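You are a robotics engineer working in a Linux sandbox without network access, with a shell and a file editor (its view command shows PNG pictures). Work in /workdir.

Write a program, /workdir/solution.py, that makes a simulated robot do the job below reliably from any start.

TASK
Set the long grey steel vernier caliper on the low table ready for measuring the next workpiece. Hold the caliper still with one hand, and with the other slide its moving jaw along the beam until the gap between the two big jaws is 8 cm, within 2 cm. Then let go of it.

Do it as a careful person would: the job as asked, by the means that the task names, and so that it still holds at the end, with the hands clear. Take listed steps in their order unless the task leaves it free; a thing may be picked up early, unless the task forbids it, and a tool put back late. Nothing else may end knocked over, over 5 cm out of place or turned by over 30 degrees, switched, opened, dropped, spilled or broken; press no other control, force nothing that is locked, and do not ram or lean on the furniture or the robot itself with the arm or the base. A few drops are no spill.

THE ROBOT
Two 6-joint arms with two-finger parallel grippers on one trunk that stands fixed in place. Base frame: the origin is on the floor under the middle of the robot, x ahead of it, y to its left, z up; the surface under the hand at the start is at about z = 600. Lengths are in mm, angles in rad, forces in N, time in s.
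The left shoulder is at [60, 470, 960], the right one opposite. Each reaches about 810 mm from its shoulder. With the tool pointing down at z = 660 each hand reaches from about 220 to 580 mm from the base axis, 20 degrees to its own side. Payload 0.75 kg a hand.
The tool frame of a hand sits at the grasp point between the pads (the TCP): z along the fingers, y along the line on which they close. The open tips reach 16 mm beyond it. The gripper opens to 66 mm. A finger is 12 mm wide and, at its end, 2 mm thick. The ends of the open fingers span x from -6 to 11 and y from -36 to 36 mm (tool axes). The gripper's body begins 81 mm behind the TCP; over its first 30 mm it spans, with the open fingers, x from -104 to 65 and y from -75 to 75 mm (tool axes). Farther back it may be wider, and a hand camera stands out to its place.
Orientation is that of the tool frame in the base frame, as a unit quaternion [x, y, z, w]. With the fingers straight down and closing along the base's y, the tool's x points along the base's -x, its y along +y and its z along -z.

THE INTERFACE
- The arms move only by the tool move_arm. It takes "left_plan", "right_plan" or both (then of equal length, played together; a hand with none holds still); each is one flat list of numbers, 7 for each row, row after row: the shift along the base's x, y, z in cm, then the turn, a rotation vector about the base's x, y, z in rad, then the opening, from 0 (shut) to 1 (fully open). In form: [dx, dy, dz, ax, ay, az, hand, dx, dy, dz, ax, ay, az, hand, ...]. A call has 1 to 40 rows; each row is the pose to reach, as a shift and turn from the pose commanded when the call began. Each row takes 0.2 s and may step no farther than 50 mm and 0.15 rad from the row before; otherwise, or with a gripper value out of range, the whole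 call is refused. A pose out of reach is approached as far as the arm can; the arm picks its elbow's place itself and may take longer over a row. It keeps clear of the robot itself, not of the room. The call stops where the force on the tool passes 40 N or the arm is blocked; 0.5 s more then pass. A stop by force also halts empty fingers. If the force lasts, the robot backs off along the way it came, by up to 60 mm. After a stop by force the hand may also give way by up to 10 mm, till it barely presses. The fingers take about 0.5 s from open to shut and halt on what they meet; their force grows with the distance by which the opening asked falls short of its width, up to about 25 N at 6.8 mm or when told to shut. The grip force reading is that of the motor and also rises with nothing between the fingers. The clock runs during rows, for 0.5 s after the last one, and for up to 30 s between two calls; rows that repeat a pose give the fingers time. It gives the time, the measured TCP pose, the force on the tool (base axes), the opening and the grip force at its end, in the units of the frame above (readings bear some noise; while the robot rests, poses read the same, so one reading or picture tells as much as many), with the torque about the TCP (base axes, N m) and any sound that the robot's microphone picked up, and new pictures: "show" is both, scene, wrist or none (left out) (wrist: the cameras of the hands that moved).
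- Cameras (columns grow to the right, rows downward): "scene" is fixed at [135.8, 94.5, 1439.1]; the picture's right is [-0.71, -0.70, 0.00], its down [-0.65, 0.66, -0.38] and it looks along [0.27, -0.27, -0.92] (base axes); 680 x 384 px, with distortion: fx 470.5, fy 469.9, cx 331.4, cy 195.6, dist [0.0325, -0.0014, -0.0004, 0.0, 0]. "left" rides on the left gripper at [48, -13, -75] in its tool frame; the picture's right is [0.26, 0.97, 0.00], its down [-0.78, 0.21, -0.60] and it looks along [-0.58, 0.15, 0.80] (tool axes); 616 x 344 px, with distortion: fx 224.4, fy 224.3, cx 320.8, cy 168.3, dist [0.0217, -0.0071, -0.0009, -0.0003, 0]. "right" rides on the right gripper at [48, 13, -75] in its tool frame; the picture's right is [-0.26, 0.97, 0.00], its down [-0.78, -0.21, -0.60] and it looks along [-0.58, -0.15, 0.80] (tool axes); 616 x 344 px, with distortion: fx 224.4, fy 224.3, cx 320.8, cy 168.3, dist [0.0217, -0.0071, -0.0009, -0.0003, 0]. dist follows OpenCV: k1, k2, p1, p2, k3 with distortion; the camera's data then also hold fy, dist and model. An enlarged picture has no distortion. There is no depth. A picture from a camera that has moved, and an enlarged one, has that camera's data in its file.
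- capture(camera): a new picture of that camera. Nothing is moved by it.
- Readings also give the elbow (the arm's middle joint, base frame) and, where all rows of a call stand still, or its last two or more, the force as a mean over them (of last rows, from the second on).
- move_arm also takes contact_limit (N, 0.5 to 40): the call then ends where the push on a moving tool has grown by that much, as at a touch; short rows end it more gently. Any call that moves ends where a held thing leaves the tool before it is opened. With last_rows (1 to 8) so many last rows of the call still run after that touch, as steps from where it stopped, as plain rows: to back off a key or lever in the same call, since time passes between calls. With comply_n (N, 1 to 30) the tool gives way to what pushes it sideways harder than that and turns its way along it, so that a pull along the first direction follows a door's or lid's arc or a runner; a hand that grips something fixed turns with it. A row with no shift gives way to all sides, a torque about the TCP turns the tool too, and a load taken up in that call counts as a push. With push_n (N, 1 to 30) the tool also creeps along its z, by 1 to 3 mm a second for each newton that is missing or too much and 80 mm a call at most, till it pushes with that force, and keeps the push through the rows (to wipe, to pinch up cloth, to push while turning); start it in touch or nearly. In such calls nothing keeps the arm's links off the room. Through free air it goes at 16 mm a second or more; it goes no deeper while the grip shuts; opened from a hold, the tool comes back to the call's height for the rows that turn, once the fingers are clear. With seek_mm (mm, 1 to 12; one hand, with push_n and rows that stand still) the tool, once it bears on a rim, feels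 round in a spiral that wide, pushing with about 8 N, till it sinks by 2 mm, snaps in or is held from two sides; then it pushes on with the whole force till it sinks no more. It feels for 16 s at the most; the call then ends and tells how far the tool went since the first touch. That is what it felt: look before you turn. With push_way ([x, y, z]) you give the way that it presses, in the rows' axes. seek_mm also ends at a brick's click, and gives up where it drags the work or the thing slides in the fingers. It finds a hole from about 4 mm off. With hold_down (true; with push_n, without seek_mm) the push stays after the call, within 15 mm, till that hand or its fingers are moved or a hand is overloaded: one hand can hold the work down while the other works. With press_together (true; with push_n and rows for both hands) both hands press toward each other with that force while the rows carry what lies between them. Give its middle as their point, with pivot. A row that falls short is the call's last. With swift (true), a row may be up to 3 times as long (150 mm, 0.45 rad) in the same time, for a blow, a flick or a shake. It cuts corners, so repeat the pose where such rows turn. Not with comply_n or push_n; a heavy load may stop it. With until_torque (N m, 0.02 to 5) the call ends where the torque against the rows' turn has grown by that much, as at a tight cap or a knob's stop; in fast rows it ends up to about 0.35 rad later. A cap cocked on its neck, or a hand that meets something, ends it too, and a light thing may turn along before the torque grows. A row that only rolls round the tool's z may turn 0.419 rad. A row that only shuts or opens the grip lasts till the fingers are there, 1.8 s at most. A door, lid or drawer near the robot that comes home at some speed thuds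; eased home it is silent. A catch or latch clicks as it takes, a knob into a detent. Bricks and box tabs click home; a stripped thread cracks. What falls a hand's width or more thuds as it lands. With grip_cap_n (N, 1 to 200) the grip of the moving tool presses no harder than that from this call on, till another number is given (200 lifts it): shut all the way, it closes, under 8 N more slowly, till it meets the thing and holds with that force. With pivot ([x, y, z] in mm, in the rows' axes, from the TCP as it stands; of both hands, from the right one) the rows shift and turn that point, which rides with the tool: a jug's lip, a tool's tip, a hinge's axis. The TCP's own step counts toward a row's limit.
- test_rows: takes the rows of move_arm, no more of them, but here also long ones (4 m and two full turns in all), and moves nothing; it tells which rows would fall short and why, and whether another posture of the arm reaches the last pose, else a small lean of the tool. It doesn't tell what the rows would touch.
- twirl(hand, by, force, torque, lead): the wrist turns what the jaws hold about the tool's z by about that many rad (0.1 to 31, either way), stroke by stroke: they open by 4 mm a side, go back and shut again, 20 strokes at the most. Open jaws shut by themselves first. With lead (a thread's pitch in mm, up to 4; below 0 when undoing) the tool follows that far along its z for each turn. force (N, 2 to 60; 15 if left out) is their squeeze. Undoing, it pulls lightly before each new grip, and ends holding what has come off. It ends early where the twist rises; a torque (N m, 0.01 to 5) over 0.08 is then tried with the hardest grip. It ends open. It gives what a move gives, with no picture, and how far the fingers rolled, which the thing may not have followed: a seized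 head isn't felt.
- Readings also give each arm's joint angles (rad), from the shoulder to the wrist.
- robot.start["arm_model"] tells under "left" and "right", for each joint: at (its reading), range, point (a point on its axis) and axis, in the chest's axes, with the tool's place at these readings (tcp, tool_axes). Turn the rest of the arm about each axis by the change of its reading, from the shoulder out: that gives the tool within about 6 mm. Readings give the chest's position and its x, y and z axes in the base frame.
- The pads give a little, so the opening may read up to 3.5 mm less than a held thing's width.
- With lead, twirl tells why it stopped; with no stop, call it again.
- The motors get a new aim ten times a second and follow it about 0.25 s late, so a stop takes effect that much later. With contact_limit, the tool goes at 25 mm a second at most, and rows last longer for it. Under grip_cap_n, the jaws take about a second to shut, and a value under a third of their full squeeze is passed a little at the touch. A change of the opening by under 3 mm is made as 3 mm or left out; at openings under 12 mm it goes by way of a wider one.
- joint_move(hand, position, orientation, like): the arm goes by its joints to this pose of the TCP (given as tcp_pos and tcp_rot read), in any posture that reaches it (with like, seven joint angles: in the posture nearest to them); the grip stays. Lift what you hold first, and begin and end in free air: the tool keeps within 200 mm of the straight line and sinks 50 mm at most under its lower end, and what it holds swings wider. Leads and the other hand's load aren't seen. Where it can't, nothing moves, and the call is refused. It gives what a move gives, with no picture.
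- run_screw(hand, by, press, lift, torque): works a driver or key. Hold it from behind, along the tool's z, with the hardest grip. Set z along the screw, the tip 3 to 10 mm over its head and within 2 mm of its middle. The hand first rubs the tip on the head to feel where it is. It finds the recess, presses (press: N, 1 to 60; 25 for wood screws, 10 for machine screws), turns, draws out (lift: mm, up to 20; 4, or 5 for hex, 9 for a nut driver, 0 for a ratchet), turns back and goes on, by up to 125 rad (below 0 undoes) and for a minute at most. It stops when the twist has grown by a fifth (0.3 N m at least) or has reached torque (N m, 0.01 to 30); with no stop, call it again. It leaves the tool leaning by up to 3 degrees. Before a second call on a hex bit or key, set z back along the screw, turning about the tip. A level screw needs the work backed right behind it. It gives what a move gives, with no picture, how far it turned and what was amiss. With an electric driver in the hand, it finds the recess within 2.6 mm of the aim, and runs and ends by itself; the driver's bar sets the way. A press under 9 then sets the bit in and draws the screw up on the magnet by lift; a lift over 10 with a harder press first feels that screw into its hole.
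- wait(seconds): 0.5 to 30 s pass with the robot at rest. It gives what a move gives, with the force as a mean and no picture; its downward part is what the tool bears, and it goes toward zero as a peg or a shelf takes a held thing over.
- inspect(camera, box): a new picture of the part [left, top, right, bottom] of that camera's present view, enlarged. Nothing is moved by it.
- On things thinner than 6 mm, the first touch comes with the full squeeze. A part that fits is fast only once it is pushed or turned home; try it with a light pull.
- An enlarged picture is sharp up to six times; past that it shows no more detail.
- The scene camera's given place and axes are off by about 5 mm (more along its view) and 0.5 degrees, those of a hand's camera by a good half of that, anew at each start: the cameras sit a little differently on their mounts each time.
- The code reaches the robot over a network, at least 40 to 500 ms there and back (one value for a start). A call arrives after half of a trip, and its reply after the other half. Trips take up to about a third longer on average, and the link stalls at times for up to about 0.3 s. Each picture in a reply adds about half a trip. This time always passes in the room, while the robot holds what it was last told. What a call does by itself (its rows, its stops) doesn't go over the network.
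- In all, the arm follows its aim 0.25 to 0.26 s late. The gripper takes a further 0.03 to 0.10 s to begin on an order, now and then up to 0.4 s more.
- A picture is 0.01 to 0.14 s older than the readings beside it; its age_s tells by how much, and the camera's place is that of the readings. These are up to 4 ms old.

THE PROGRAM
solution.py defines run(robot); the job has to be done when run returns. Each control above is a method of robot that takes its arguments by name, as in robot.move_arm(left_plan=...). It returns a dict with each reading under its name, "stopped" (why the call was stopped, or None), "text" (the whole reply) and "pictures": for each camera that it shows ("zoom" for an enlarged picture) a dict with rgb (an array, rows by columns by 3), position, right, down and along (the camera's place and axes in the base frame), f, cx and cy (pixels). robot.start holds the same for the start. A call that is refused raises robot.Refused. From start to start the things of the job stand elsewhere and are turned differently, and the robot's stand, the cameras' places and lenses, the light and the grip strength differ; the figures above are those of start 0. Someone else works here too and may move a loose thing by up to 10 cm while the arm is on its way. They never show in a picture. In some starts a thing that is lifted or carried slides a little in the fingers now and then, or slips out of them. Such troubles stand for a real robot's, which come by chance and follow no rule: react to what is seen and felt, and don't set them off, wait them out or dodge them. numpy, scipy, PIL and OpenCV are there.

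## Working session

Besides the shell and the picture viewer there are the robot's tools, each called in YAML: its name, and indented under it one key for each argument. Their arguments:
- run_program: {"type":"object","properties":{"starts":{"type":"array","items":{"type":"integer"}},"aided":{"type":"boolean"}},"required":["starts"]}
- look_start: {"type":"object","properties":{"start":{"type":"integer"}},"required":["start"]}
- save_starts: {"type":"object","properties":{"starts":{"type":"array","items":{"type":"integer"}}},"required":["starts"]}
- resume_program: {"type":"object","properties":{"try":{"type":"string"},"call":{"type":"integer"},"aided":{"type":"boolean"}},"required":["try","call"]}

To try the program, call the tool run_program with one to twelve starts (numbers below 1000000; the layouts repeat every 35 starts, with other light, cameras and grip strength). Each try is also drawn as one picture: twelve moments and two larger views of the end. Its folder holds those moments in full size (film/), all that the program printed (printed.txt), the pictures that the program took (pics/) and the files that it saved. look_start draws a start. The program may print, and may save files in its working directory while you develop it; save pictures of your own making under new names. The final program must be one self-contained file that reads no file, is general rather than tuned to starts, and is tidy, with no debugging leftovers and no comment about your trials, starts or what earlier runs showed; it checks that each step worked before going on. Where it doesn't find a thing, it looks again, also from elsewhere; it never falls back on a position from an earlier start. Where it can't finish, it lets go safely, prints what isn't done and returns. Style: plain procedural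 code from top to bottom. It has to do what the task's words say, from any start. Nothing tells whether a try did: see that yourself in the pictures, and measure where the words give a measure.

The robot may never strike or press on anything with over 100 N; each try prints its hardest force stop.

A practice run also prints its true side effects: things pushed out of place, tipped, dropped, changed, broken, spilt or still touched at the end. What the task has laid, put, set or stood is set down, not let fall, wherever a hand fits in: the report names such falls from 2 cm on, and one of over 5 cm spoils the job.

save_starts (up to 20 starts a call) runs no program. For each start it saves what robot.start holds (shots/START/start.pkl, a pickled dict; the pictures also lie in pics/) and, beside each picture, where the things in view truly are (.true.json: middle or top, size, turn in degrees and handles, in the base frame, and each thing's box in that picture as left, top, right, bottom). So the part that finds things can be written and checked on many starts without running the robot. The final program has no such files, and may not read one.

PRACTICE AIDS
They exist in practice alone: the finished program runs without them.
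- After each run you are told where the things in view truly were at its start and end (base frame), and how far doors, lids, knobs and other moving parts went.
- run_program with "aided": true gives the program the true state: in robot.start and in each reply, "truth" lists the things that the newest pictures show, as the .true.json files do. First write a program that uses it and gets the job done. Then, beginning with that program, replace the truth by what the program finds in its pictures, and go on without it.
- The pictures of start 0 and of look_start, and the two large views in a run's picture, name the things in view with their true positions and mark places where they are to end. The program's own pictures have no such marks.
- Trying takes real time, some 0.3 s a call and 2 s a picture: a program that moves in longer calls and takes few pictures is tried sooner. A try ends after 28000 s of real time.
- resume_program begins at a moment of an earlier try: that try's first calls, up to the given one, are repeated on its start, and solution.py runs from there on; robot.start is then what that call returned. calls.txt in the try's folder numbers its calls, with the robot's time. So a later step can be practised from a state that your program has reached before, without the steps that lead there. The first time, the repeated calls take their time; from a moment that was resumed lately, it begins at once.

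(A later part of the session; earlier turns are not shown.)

```bash
cd /workdir; cat > dev/log.sh <<'E'
#!/bin/bash
sed -e "s/('TRUE', /T/; s/'tilt', //; s/(the readings are from after the stop).*//; s/  */ /g" $1/printed.txt | cut -c1-230
E
chmod +x dev/log.sh; dev/log.sh runs/008_start5 | head -150
```

```text
 5.0 left d [-44.7 165.9 -40.6] [-0.4 -0.5 18.7] -> [398.7 375.5 816.7] F [13.6, -4.4, -5.5] w 65.9 T[367.0, -127.0], 88.0, 0, [600.0, 607.0], 2.0) 
 5.0 right d [-111.6 -105.3 -24.6] [ 0.3 -0.6 -8.4] -> [ 399.2 -375.7 819.1] F [13.8, 4.9, -5.9] w 65.9 T[367.0, -127.0], 88.0, 0, [600.0, 607.0], 2.0) 
 scene ([377.9, -127.2, 601.3], [88.2, 0.0, -0.0], 'gap 4.5 match 0.94 n 400')
 zoom ([377.4, -126.7, 600.1], [88.1, 0.0, -0.1], 'gap 2.7 match 0.96 n 411') T[367.0, -127.0], 88.0, 0, [600.0, 607.0], 2.0)
Drawing the caliper to where both hands reach it.
 goal [ 374.2 -170.3 98.1] dist 56.8
 GRASP left 185 [12. 0.] 0
 15.0 left d [ -15. -315.3 -149.8] [ -9.6 -11.6 -110. ] -> [384.4 65.7 674.9] F [-9.0, 11.0, 7.8] w 44.9 T[357.0, -164.0], 127.0, 0, [600.0, 607.0], 2.0) 
 sight ([372.4, -127.5, 600.3], [87.5, -0.1, 0.1], 'gap 2.7 match 0.00 n 0')
 search ([346.1, -149.9, 599.3], [76.6, 0.0, -0.3], 'gap 2.7 match 0.02 n 8')
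Setback: the caliper is not where it was seen.
 22.2 left d [ 15.6 310.3 145.1] [13. -0.6 18.7] -> [397.7 368.6 810.7] F [12.7, -4.5, -7.5] w 65.9 T[357.0, -164.0], 127.0, 0, [600.0, 607.0], 2.0) 
 22.2 right d [1.3 0.2 0.1] [ 0.3 -0.6 -0.2] -> [ 398.7 -376. 819.2] F [5.0, 1.5, -6.7] w 65.9 T[357.0, -164.0], 127.0, 0, [600.0, 607.0], 2.0) 
 scene ([367.7, -162.6, 600.6], [126.8, 0.0, -0.0], 'gap 4.9 match 0.76 n 321')
 zoom ([367.9, -161.5, 601.4], [127.3, 0.1, -0.0], 'gap 2.8 match 0.71 n 356') T[357.0, -164.0], 127.0, 0, [600.0, 607.0], 2.0)
Drawing the caliper to where both hands reach it.
 goal [ 350.4 -171. 107.3] dist 48.4
 GRASP right 125 [0. 0.] 0
 32.4 right d [-106.6 313.9 -153.2] [ -0.2 -0.2 -44.3] -> [295.1 -67.3 672.9] F [-6.2, -12.9, 8.1] w 44.9 T[357.0, -164.0], 127.0, 0, [600.0, 607.0], 2.0) 
 sight ([369.1, -155.5, 600.6], [128.4, -0.3, -0.5], 'gap 2.9 match 0.14 n 25')
 search ([354.8, -159.1, 597.3], [128.0, -0.3, -1.9], 'gap 3.8 match 0.89 n 202')
 34.2 right d [-17.3 6.5 -28.5] [2.1 1.1 1. ] -> [279.6 -59.4 645.9] F [-2.3, -6.7, 7.9] w 44.9 T[357.0, -164.0], 127.0, 0, [600.0, 607.0], 2.0) 
 35.4 right d [ -1.8 -1.4 -10.5] [0.2 0.3 0.1] -> [276. -61.8 634.7] F [-5.0, -11.6, 9.1] w 44.9 T[357.0, -164.0], 127.0, 0, [600.0, 607.0], 2.0) 
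 sight ([355.4, -160.8, 597.6], [128.1, -0.4, -1.2], 'gap 4.9 match 0.82 n 177')
 search ([355.4, -160.8, 597.7], [128.1, -0.3, -1.1], 'gap 4.8 match 0.81 n 176')
 36.5 right d [ 1.8 -0.6 -3.5] [ 0.3 -0.3 -0.2] -> [277.5 -59.2 632.1] F [-2.8, -3.9, 6.5] w 44.9 T[357.0, -164.0], 127.0, 0, [600.0, 607.0], 2.0) 
 37.5 right d [ 0.6 -2.7 -3.5] [-0.5 0.1 -0.2] -> [276.7 -62. 627.8] F [-7.5, -14.4, 7.9] w 44.9 T[357.0, -164.0], 127.0, 0, [600.0, 607.0], 2.0) 
 38.5 right d [ 1.2 -0.4 -3.5] [-0.1 -0.1 0. ] -> [277.3 -64.3 625.1] F [-6.7, -10.8, 8.4] w 44.9 T[357.0, -164.0], 127.0, 0, [600.0, 607.0], 2.0) 
 39.5 right d [ 0.7 1.4 -3.5] [ 0.2 -0.2 0.2] -> [278.5 -64. 622.1] F [-5.0, -9.2, 8.8] w 44.9 T[357.0, -164.0], 127.0, 0, [600.0, 607.0], 2.0) 
 40.5 right d [-0. 0. -2.] [ 0. 0. -0.] -> [278.4 -64. 618.7] F [-5.9, -10.8, 9.4] w 44.9 T[357.0, -164.0], 127.0, 0, [600.0, 607.0], 2.0) 
 41.4 right d [-0. 0. -2.] [0. 0. 0.] -> [278.3 -64.4 616.5] F [-6.6, -10.9, 9.0] w 44.9 T[357.0, -164.0], 127.0, 0, [600.0, 607.0], 2.0) 
 42.4 right d [-0. 0. -2.] [0. 0. 0.] -> [279.5 -62.8 615.7] F [-7.3, -13.3, 11.0] w 44.8 T[357.0, -164.0], 127.0, 0, [600.0, 607.0], 2.0) 
 43.4 right d [-0. 0. -2.] [-0. 0. 0.] -> [279.9 -62.4 615.6] F [-6.8, -14.8, 12.5] w 44.4 T[357.0, -164.0], 127.0, 0, [600.0, 607.0], 2.0) 
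 sight ([355.5, -162.4, 597.7], [128.1, -0.5, -0.4], 'gap 4.9 match 0.64 n 165')
 search ([355.2, -162.0, 598.0], [128.1, -0.5, -0.5], 'gap 4.8 match 0.64 n 167')
 miss [ 0.3 -2.4 1.1] [-0.1 -0. -0. ] stalls 2
 44.9 right d [0 0 0] [0. 0. 0.] -> [281.2 -61.1 615.3] F [-6.5, -13.0, 12.3] w 16.7 T[357.0, -163.0], 127.0, 0, [600.0, 607.0], 2.0) 
 45.9 right d [0. 0. 6.] [0. 0. 0.] -> [281.1 -61.1 615.3] F [5.6, 9.7, -3.2] w 16.7 T[357.0, -163.0], 127.0, 0, [600.0, 607.0], 2.0) 
 47.5 right d [7.4 4.4 1. ] [ 0. 0. -6.7] -> [285.7 -60.1 618.1] F [-5.9, -12.7, 5.8] w 16.7 T[352.0, -169.0], 121.0, 0, [601.0, 611.0], 2.0) 
 49.4 right d [10.1 8.1 -1.8] [ 0.3 0. -7.1] -> [297.4 -51.1 615.3] F [-8.8, -15.2, 8.3] w 16.7 T[350.0, -167.0], 114.0, 0, [599.0, 608.0], 2.0) 
 51.0 right d [5.7 4.1 1. ] [ 0. -0.1 -6.7] -> [298.7 -47.5 615.4] F [-11.8, -17.8, 8.7] w 17.2 T[349.0, -163.0], 113.0, 0, [599.0, 608.0], 2.0) 
 52.1 right d [4.4 0.5 0.9] [ 0.6 -0. -1.9] -> [300.2 -46.7 615.5] F [-7.9, -8.7, 5.8] w 17.6 T[353.0, -162.0], 114.0, 0, [599.0, 608.0], 2.0) 
 after ([347.2, -158.7, 600.3], [114.8, 1.0, 1.4], 'gap 2.1 match 0.69 n 74') [ 350.4 -171. 107.3]
 53.4 right d [0. 0. 0.] [0. 0. 0.] -> [304.2 -48.2 615.9] F [-2.7, -5.0, 4.1] w 43.7 T[353.0, -162.0], 114.0, 0, [600.0, 607.0], 2.0) 
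 55.0 right d [-4. 1.5 30.1] [-0.3 0. 2.6] -> [300.2 -51.3 629.2] F [7.3, 13.2, -12.8] w 43.7 T[353.0, -162.0], 114.0, 0, [600.0, 607.0], 2.0) 
 56.7 right d [ 0. 4.6 41.8] [ 0.5 -0.2 0.5] -> [300.8 -47.1 673.2] F [6.9, 12.3, -11.7] w 43.7 T[353.0, -162.0], 114.0, 0, [600.0, 607.0], 2.0) 
 63.7 left d [2.5 6.1 5.7] [ 0.4 -0.3 0.4] -> [398. 376.1 816.4] F [3.3, -2.6, -9.4] w 65.9 T[353.0, -162.0], 114.0, 0, [600.0, 607.0], 2.0) 
 63.7 right d [ 99.2 -328.9 146.8] [ 0.6 0.1 -45.7] -> [ 400.9 -363. 829.1] F [13.5, 5.2, -7.2] w 65.7 T[353.0, -162.0], 114.0, 0, [600.0, 607.0], 2.0) 
 scene ([362.3, -161.6, 600.7], [113.4, 0.0, 0.0], 'gap 4.7 match 0.91 n 386')
 zoom ([362.0, -160.9, 601.1], [113.6, 0.0, 0.0], 'gap 2.4 match 0.83 n 412') T[353.0, -162.0], 114.0, 0, [600.0, 607.0], 2.0)
Setting the gap, now 2 mm.
 GRASP left 289.0 [0. 7.] 1
 74.5 left d [ -38.2 -153.5 -69.5] [ 3.8 4.8 137. ] -> [363.8 225.1 758.5] F [-8.6, 7.2, 5.5] w 44.9 T[353.0, -162.0], 114.0, 0, [600.0, 607.0], 2.0) 
 82.8 left d [-109.1 -117.8 -81.1] [ 4.3 5.3 49.5] -> [256.5 109. 678.6] F [-3.8, 8.7, 9.0] w 44.9 T[353.0, -162.0], 114.0, 0, [600.0, 607.0], 2.0) 
 sight ([379.3, -163.4, 600.3], [118.7, -0.2, -0.1], 'gap 2.4 match 0.59 n 39')
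 search ([378.8, -163.1, 600.3], [118.7, -0.2, 0.1], 'gap 2.4 match 0.60 n 40')
 84.8 left d [-14.4 -18.1 -34.8] [-0.3 -3.1 4.6] -> [240.3 90. 642.2] F [-3.7, 8.4, 8.9] w 44.9 T[353.0, -162.0], 114.0, 0, [600.0, 607.0], 2.0) 
 85.8 left d [ 1.8 0.9 -7.4] [-0.4 0.1 0.3] -> [240.9 89.7 636.7] F [-2.9, 4.6, 6.1] w 44.9 T[353.0, -162.0], 114.0, 0, [600.0, 607.0], 2.0) 
 sight ([380.0, -158.0, 598.0], [119.0, 0.3, -0.5], 'gap 2.4 match 0.75 n 61')
 search ([379.3, -157.1, 601.5], [119.0, 0.4, 0.4], 'gap 2.4 match 0.89 n 73')
 87.0 left d [ 0.1 5.6 -3.5] [-0.1 0.6 0.4] -> [243.5 91.7 634.3] F [0.8, -4.8, 4.2] w 44.9 T[353.0, -162.0], 114.0, 0, [600.0, 607.0], 2.0) 
 87.9 left d [-2. 4. -3.5] [0.1 0.5 0. ] -> [241.6 95.6 630.2] F [1.1, -4.3, 4.8] w 44.9 T[353.0, -162.0], 114.0, 0, [600.0, 607.0], 2.0) 
 88.9 left d [-0.5 0.8 -3.5] [0.3 0.1 0.3] -> [240.9 98.7 626. ] F [-0.4, -0.3, 6.1] w 44.9 T[353.0, -162.0], 114.0, 0, [600.0, 607.0], 2.0) 
 89.8 left d [ 0.1 -1.6 -3.5] [-0.2 -0.1 0.1] -> [240. 101. 621.2] F [-5.1, 7.8, 9.6] w 44.9 T[353.0, -162.0], 114.0, 0, [600.0, 607.0], 2.0) 
 90.8 left d [ 0. -0. -2.] [-0. -0. 0.] -> [239.9 100.9 619.7] F [-3.4, 5.9, 8.0] w 44.9 T[353.0, -162.0], 114.0, 0, [600.0, 607.0], 2.0) 
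 91.7 left d [ 0. -0. -2.] [-0. -0. -0.] -> [240.1 100.8 619.3] F [-6.9, 13.8, 15.0] w 44.8 T[353.0, -162.0], 114.0, 0, [600.0, 607.0], 2.0) 
 sight ([381.8, -154.9, 599.6], [119.3, 0.6, 0.1], 'gap 2.4 match 0.68 n 50')
 search ([381.8, -155.5, 597.6], [119.2, 0.3, -0.4], 'gap 2.4 match 0.68 n 50')
 miss [3.3 0.5 4.6] [-0.1 -0.6 -0. ] stalls 1
 93.3 left d [0 0 0] [0. 0. 0.] -> [241.1 100.5 618.4] F [-1.8, 6.3, 11.9] w 16.7 T[352.0, -162.0], 113.0, 0, [600.0, 607.0], 2.1) 
 94.3 left d [0. 0. 6.] [0. 0. 0.] -> [241.1 100.5 618.5] F [4.0, -7.7, -2.7] w 16.7 T[352.0, -162.0], 113.0, 0, [600.0, 607.0], 2.1) 
 GRASP right 94.0 [-30. 0.] 0
 102.6 right d [ -60.7 270.4 -151. ] [29. -0.6 51.8] -> [342.8 -97.9 688.8] F [-5.0, -6.4, 8.5] w 65.7 T[352.0, -161.0], 113.0, 0, [600.0, 607.0], 1.9) 
 104.0 right d [-10.4 15.6 -14.1] [ 0.7 1.6 -2. ] -> [331.5 -82.6 673.7] F [-7.7, -9.1, 8.8] w 65.7 T[352.0, -161.0], 113.0, 0, [600.0, 607.0], 1.9) 
 sight ([349.4, -163.9, 601.6], [112.7, -1.5, 1.3], 'gap 1.9 match 0.94 n 266')
 105.9 right d [-13.7 1.9 -30.3] [-0.3 -1.6 -0.5] -> [321.3 -75.5 646. ] F [3.1, 1.8, 4.2] w 65.7 T[352.0, -161.0], 113.0, 0, [600.0, 607.0], 1.9) 
 107.1 right d [ -3.5 -5.2 -11.6] [-0.5 0.5 0.4] -> [316.7 -80.1 635.6] F [3.1, 3.3, 3.5] w 65.7 T[352.0, -161.0], 113.0, 0, [600.0, 607.0], 1.9) 
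 sight ([348.6, -164.8, 601.1], [112.9, -1.6, 1.5], 'gap 2.2 match 0.85 n 210')
 search ([348.6, -165.0, 600.9], [112.9, -1.3, 1.2], 'gap 2.4 match 0.84 n 208')
 108.3 right d [-0.1 -1.2 -3.5] [-0.1 0. -0.2] -> [315.6 -82.9 630.7] F [-0.3, 1.0, 4.6] w 65.7 T[352.0, -161.0], 113.0, 0, [600.0, 607.0], 1.8) 
 109.2 right d [ 0.8 1. -3.5] [ 0.1 -0.3 0.1] -> [314.1 -85.6 625.8] F [-6.4, -6.6, 9.9] w 65.7 T[352.0, -161.0], 113.0, 0, [600.0, 607.0], 1.8) 
 110.2 right d [ 2. 3.2 -3.5] [ 0.5 -0.4 0. ] -> [317.4 -82.5 622.2] F [-6.3, -7.6, 11.2] w 65.7 T[352.0, -161.0], 113.0, 0, [600.0, 607.0], 1.8) 
 111.2 right d [-0.7 0.7 -3.5] [-0.1 0.1 -0. ] -> [316.8 -83. 618.6] F [-6.5, -7.8, 11.3] w 65.7 T[352.0, -161.0], 113.0, 0, [600.0, 607.0], 1.8) 
 112.1 right d [-0. 0. -2.] [-0. 0. -0.] -> [316.5 -82.9 616.6] F [-4.9, -7.3, 10.0] w 65.7 T[352.0, -161.0], 113.0, 0, [600.0, 607.0], 1.8) 
 113.0 right d [ 0. 0. -2.] [-0. 0. -0.] -> [315.9 -82.4 615.1] F [-5.4, -6.8, 9.7] w 65.7 T[352.0, -161.0], 113.0, 0, [600.0, 607.0], 1.8) 
 114.0 right d [ 0. 0. -2.] [-0. 0. -0.] -> [316.2 -81.7 612.5] F [-6.7, -8.7, 12.2] w 65.8 T[352.0, -160.0], 113.0, 0, [600.0, 607.0], 1.8) 
 115.0 right d [ 0. 0. -2.] [-0. 0. -0.] -> [316.3 -81.5 612.4] F [-8.3, -10.3, 16.8] w 65.9 T[352.0, -160.0], 113.0, 0, [600.0, 607.0], 1.8) 
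 sight ([348.4, -165.5, 600.4], [113.1, -0.8, 1.4], 'gap 3.2 match 0.83 n 169')
 search ([348.3, -165.6, 600.3], [113.0, -0.6, 1.1], 'gap 3.2 match 0.83 n 170')
 miss [ 1. -0.3 -2.6] [-0.9 -0. -0.1] stalls 1
 116.5 right d [0 0 0] [0. 0. 0.] -> [316.8 -80.4 612.7] F [-6.4, -8.8, 13.7] w 35.4 T[348.0, -162.0], 112.0, 0, [600.0, 607.0], 2.3) 
 117.5 right d [0. 0. 6.] [0. 0. 0.] -> [316.8 -80.4 612.7] F [0.6, -0.6, 1.0] w 35.4 T[348.0, -162.0], 112.0, 0, [600.0, 607.0], 2.3) 
 119.0 right d [-7.6 17.8 1. ] [0. 0. 0.] -> [310. -67.7 613.9] F [-4.6, -9.2, 7.0] w 35.4 T[347.0, -162.0], 112.0, 0, [600.0, 610.0], 16.0) 
 120.8 right d [-8.5 23. -0.2] [0.4 0.1 0.6] -> [302. -45.5 614.4] F [-5.7, -11.5, 8.3] w 35.4 T[348.0, -162.0], 112.0, 1, [600.0, 610.0], 38.9) 
 122.4 right d [-8.1 18.8 -0.7] [0.2 0.2 0.3] -> [295.4 -26.1 613. ] F [-6.0, -11.9, 9.8] w 35.4 T[351.0, -160.0], 113.0, 0, [600.0, 607.0], 58.9) 
 123.9 right d [-9.2 17.5 0.7] [0.1 0.1 0. ] -> [286.6 -8.5 613.6] F [-4.3, -12.8, 9.5] w 35.4 T[347.0, -162.0], 112.0, 0, [599.0, 608.0], 78.0) 
 125.4 right d [0. 0. 0.] [0. 0. 0.] -> [283.5 -5.8 614.1] F [-7.6, -11.0, 8.6] w 61.5 T[347.0, -162.0], 112.0, 0, [600.0, 608.0], 78.1) 
 126.9 right d [ 3.1 -2.7 31.9] [-0. 0. -0.7] -> [281.6 -12.7 628. ] F [6.9, 10.9, -15.0] w 61.5 T[347.0, -162.0], 112.0, 0, [600.0, 608.0], 78.1) 
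 128.7 right d [ 5. 4.2 43. ] [ 0.7 -0.7 -0.6] -> [289. -7.1 670.6] F [6.8, 11.3, -14.5] w 61.5 T[347.0, -162.0], 112.0, 0, [600.0, 608.0], 78.1) 
 129.8 left d [0. 0. 0.] [0. 0. 0.] -> [234.4 99.8 619.3] F [-5.0, -0.8, 3.6] w 41.6 T[347.0, -162.0], 112.0, 0, [600.0, 607.0], 78.1) 
 131.2 left d [ 4.2 2. 26.7] [-0. -0.5 -0.1] -> [240.7 108.6 634.6] F [3.9, -8.6, -13.0] w 42.6 T[347.0, -162.0], 112.0, 0, [600.0, 607.0], 78.1) 
 132.8 left d [ 7.8 -6.8 36.4] [-0.8 -0.2 -0.4] -> [247.5 101.2 670.6] F [1.9, -5.5, -11.7] w 42.6 T[347.0, -162.0], 112.0, 0, [600.0, 607.0], 78.1) 
 141.1 left d [150.8 237.8 134.7] [ 2.4 -6. 10.7] -> [402.3 328.5 809.8] F [11.6, -5.3, -8.5] w 65.7 T[347.0, -162.0], 112.0, 0, [600.0, 607.0], 78.1) 
 141.1 right d [ 115.5 -320.7 133.8] [-22.7 -12.1 8.5] -> [ 406.1 -319.8 815.9] F [13.4, 5.6, -8.6] w 65.9 T[347.0, -162.0], 112.0, 0, [600.0, 607.0], 78.1) 
 142.9 left d [ 1.7 37. 14.7] [ 0.9 -0.5 4. ] -> [403. 364.3 826.2] F [9.8, -4.1, -8.1] w 65.7 T[347.0, -162.0], 112.0, 0, [600.0, 607.0], 78.1) 
 142.9 right d [ -4.5 -47.9 15. ] [-4.5 -0.7 0.2] -> [ 402.6 -367.7 830.2] F [14.1, 3.5, -7.8] w 65.9 T[347.0, -162.0], 112.0, 0, [600.0, 607.0], 78.1) 
 scene ([358.3, -160.8, 601.2], [112.2, 0.0, 0.0], 'gap 81.0 match 0.83 n 430')
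 zoom ([358.0, -160.2, 601.2], [112.4, -0.0, -0.0], 'gap 78.6 match 0.97 n 509') T[347.0, -162.0], 112.0, 0, [600.0, 607.0], 78.1)
Putting the caliper back in its place.
 goal [ 367.9 -161.5 127.3] dist 41.7 left 0.0
 GRASP right 65 [0. 0.] 0
 152.8 right d [ -69.4 267.6 -164.2] [ -1.6 -0.9 -10.4] -> [ 333.5 -103. 674.6] F [-8.0, -11.4, 7.4] w 44.9 T[347.0, -162.0], 112.0, 0, [600.0, 607.0], 78.1) 
 sight ([351.4, -153.2, 599.8], [115.0, -1.5, -2.2], 'gap 78.1 match 0.23 n 41')
 search ([344.9, -157.0, 598.3], [113.5, -1.4, -1.0], 'gap 79.3 match 0.93 n 171')
 154.5 right d [-14.8 5.4 -32.2] [ 0.9 -0.2 1.3] -> [319.9 -96.8 645.4] F [0.4, -2.0, 5.9] w 44.9 T[347.0, -162.0], 112.0, 0, [600.0, 607.0], 78.1) 
 155.7 right d [ -1.2 -0.8 -12. ] [ 0.1 0.3 -0. ] -> [ 316.7 -100.1 631.4] F [-7.0, -9.4, 8.9] w 44.9 T[347.0, -162.0], 112.0, 0, [600.0, 607.0], 78.1) 
 sight ([344.6, -158.5, 598.4], [113.6, -2.0, -0.6], 'gap 79.7 match 0.93 n 184')
 156.8 right d [ 1.1 0.8 -3.5] [ 0.4 -0.6 0.1] -> [317.9 -99. 628.6] F [-5.2, -7.8, 8.9] w 44.9 T[347.0, -162.0], 112.0, 0, [600.0, 607.0], 78.1) 
 157.7 right d [ 0.1 -0.1 -3.5] [ 0. -0.3 -0.2] -> [318. -98.9 624.8] F [-6.7, -9.9, 9.1] w 44.9 T[347.0, -162.0], 112.0, 0, [600.0, 607.0], 78.1) 
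 158.7 right d [ 0.1 -0.2 -3.5] [ 0. -0.3 -0.2] -> [320.3 -98.6 622.8] F [-1.9, -4.1, 6.4] w 44.9 T[347.0, -162.0], 112.0, 0, [600.0, 607.0], 78.1) 
 159.6 right d [-1.8 -0.4 -3.5] [-0. 0.5 0.3] -> [318.2 -97.9 619.3] F [-0.3, -1.2, 5.3] w 44.9 T[347.0, -162.0], 112.0, 0, [600.0, 607.0], 78.1) 
 160.6 right d [-0. -0. -2.] [-0. 0. 0.] -> [317.5 -98.9 617. ] F [-2.3, -3.4, 7.0] w 44.9 T[347.0, -162.0], 112.0, 0, [600.0, 607.0], 78.1) 
 161.5 right d [ 0. -0. -2.] [-0. 0. 0.] -> [317.1 -99.4 615.6] F [-4.6, -8.6, 11.3] w 45.2 T[347.0, -162.0], 112.0, 0, [600.0, 607.0], 78.1) 
 162.5 right d [ 0. 0. -2.] [-0. -0. 0.] -> [317.4 -99.3 615.6] F [-8.8, -14.9, 16.7] w 45.6 T[347.0, -162.0], 112.0, 0, [600.0, 607.0], 78.1) 
 sight ([344.3, -159.0, 598.1], [113.7, -2.1, -0.6], 'gap 79.9 match 0.94 n 192')
 miss [0.5 0.1 0.8] [-0.1 -0.2 0. ] stalls 1
 163.4 right d [0 0 0] [0. 0. 0.] -> [315.5 -99.4 615.5] F [4.1, 5.7, -2.0] w 35.6 T[339.0, -164.0], 111.0, 0, [600.0, 607.0], 78.1) stopped in row 1 (right hand): the force on the tool passed its limit at 40 N 
Setback: a move was stopped: stopped in row 1 (right hand): the force on the tool passed its limit at 40 N 
 164.6 right d [0. 0. 0.] [0. 0. 0.] -> [315.7 -99.3 615.5] F [6.9, 8.8, -1.2] w 61.5 T[339.0, -164.0], 111.0, 0, [600.0, 607.0], 78.1) 
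 166.1 right d [-0.2 -0.1 30.5] [-0.1 0.1 -0.2] -> [ 310.6 -106. 636. ] F [8.0, 10.5, -12.9] w 61.5 T[339.0, -164.0], 111.0, 0, [600.0, 607.0], 78.1) 
 167.7 right d [ 4.9 6.6 35. ] [ 1.1 -0.8 -0.2] -> [317.5 -97.3 669.4] F [7.2, 10.6, -12.4] w 61.5 T[339.0, -164.0], 111.0, 0, [600.0, 607.0], 78.1) 
 174.8 left d [-2.2 10.2 -7.9] [ 1.4 -0.1 -0.7] -> [402.3 373.3 824.2] F [0.6, -0.9, 4.4] w 65.7 T[339.0, -164.0], 111.0, 0, [600.0, 607.0], 78.1) 
 174.8 right d [ 82.5 -278.7 150.6] [ 0.1 2.1 -42.2] -> [ 404.9 -366.3 827.2] F [13.0, 5.2, -6.9] w 65.5 T[339.0, -164.0], 111.0, 0, [600.0, 607.0], 78.1) 
 scene ([350.9, -162.6, 601.3], [111.4, 0.0, 0.0], 'gap 80.9 match 0.83 n 432')
 zoom ([350.3, -162.2, 601.2], [111.4, -0.0, 0.0], 'gap 78.7 match 0.97 n 509') T[339.0, -164.0], 111.0, 0, [600.0, 607.0], 78.1)
Putting the caliper back in its place.
 goal [ 367.9 -161.5 127.3] dist 39.6 left 0.0
 GRASP right 65 [0. 0.] 0
 184.4 right d [ -78.3 264.6 -161.2] [-0.2 0.3 39.8] -> [ 324.6 -107.7 677.3] F [-5.3, -8.4, 7.6] w 45.5 T[339.0, -164.0], 111.0, 0, [600.0, 607.0], 78.1) 
 sight ([343.9, -155.2, 599.8], [113.6, -1.5, -2.2], 'gap 78.0 match 0.23 n 40')
 search ([337.2, -158.8, 598.5], [112.5, -1.7, -0.4], 'gap 78.9 match 0.94 n 171')
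 186.2 right d [-12.8 8.8 -35.4] [-0.3 -1.2 1.4] -> [312.5 -99.5 641.4] F [-5.6, -10.8, 9.4] w 45.5 T[339.0, -164.0], 111.0, 0, [600.0, 607.0], 78.1) 
 187.1 right d [-0.7 0.6 -8.5] [ 0.3 -0.3 -0.1] -> [312.2 -98.1 633.2] F [-6.1, -10.1, 8.6] w 45.5 T[339.0, -164.0], 111.0, 0, [600.0, 607.0], 78.1) 
 sight ([336.7, -160.4, 597.9], [112.6, -2.0, -0.7], 'gap 79.7 match 0.95 n 199')
 188.3 right d [-0.9 -2. -3.5] [ 0.1 -0.2 0. ] -> [313.6 -95.9 631.2] F [2.3, 2.4, 4.8] w 45.5 T[339.0, -164.0], 111.0, 0, [600.0, 607.0], 78.1) 
 189.3 right d [-2. -3.8 -3.5] [-0.5 0.4 0. ] -> [310.8 -98.9 628.1] F [4.5, 4.0, 4.4] w 45.5 T[339.0, -164.0], 111.0, 0, [600.0, 607.0], 78.1) 
 190.2 right d [ 0.3 -1.4 -3.5] [-0.2 0.1 0. ] -> [ 309.3 -101.1 623.9] F [-3.7, -4.2, 6.3] w 45.5 T[339.0, -164.0], 111.0, 0, [600.0, 607.0], 78.1) 
 191.2 right d [ 1.5 0.4 -3.5] [ 0.1 -0. 0. ] -> [ 309.1 -103.3 618.8] F [-7.8, -10.6, 9.3] w 45.5 T[339.0, -164.0], 111.0, 0, [600.0, 607.0], 78.1) 
 192.1 right d [ 0. 0. -2.] [ 0. -0. 0.] -> [ 309.2 -103.4 616.7] F [-7.0, -10.0, 10.0] w 45.5 T[339.0, -164.0], 111.0, 0, [600.0, 607.0], 78.1) 
 193.1 right d [ 0. 0. -2.] [ 0. -0. 0.] -> [ 309.7 -103. 615.5] F [-8.2, -11.8, 11.7] w 45.1 T[339.0, -164.0], 111.0, 0, [600.0, 607.0], 78.1) 
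```

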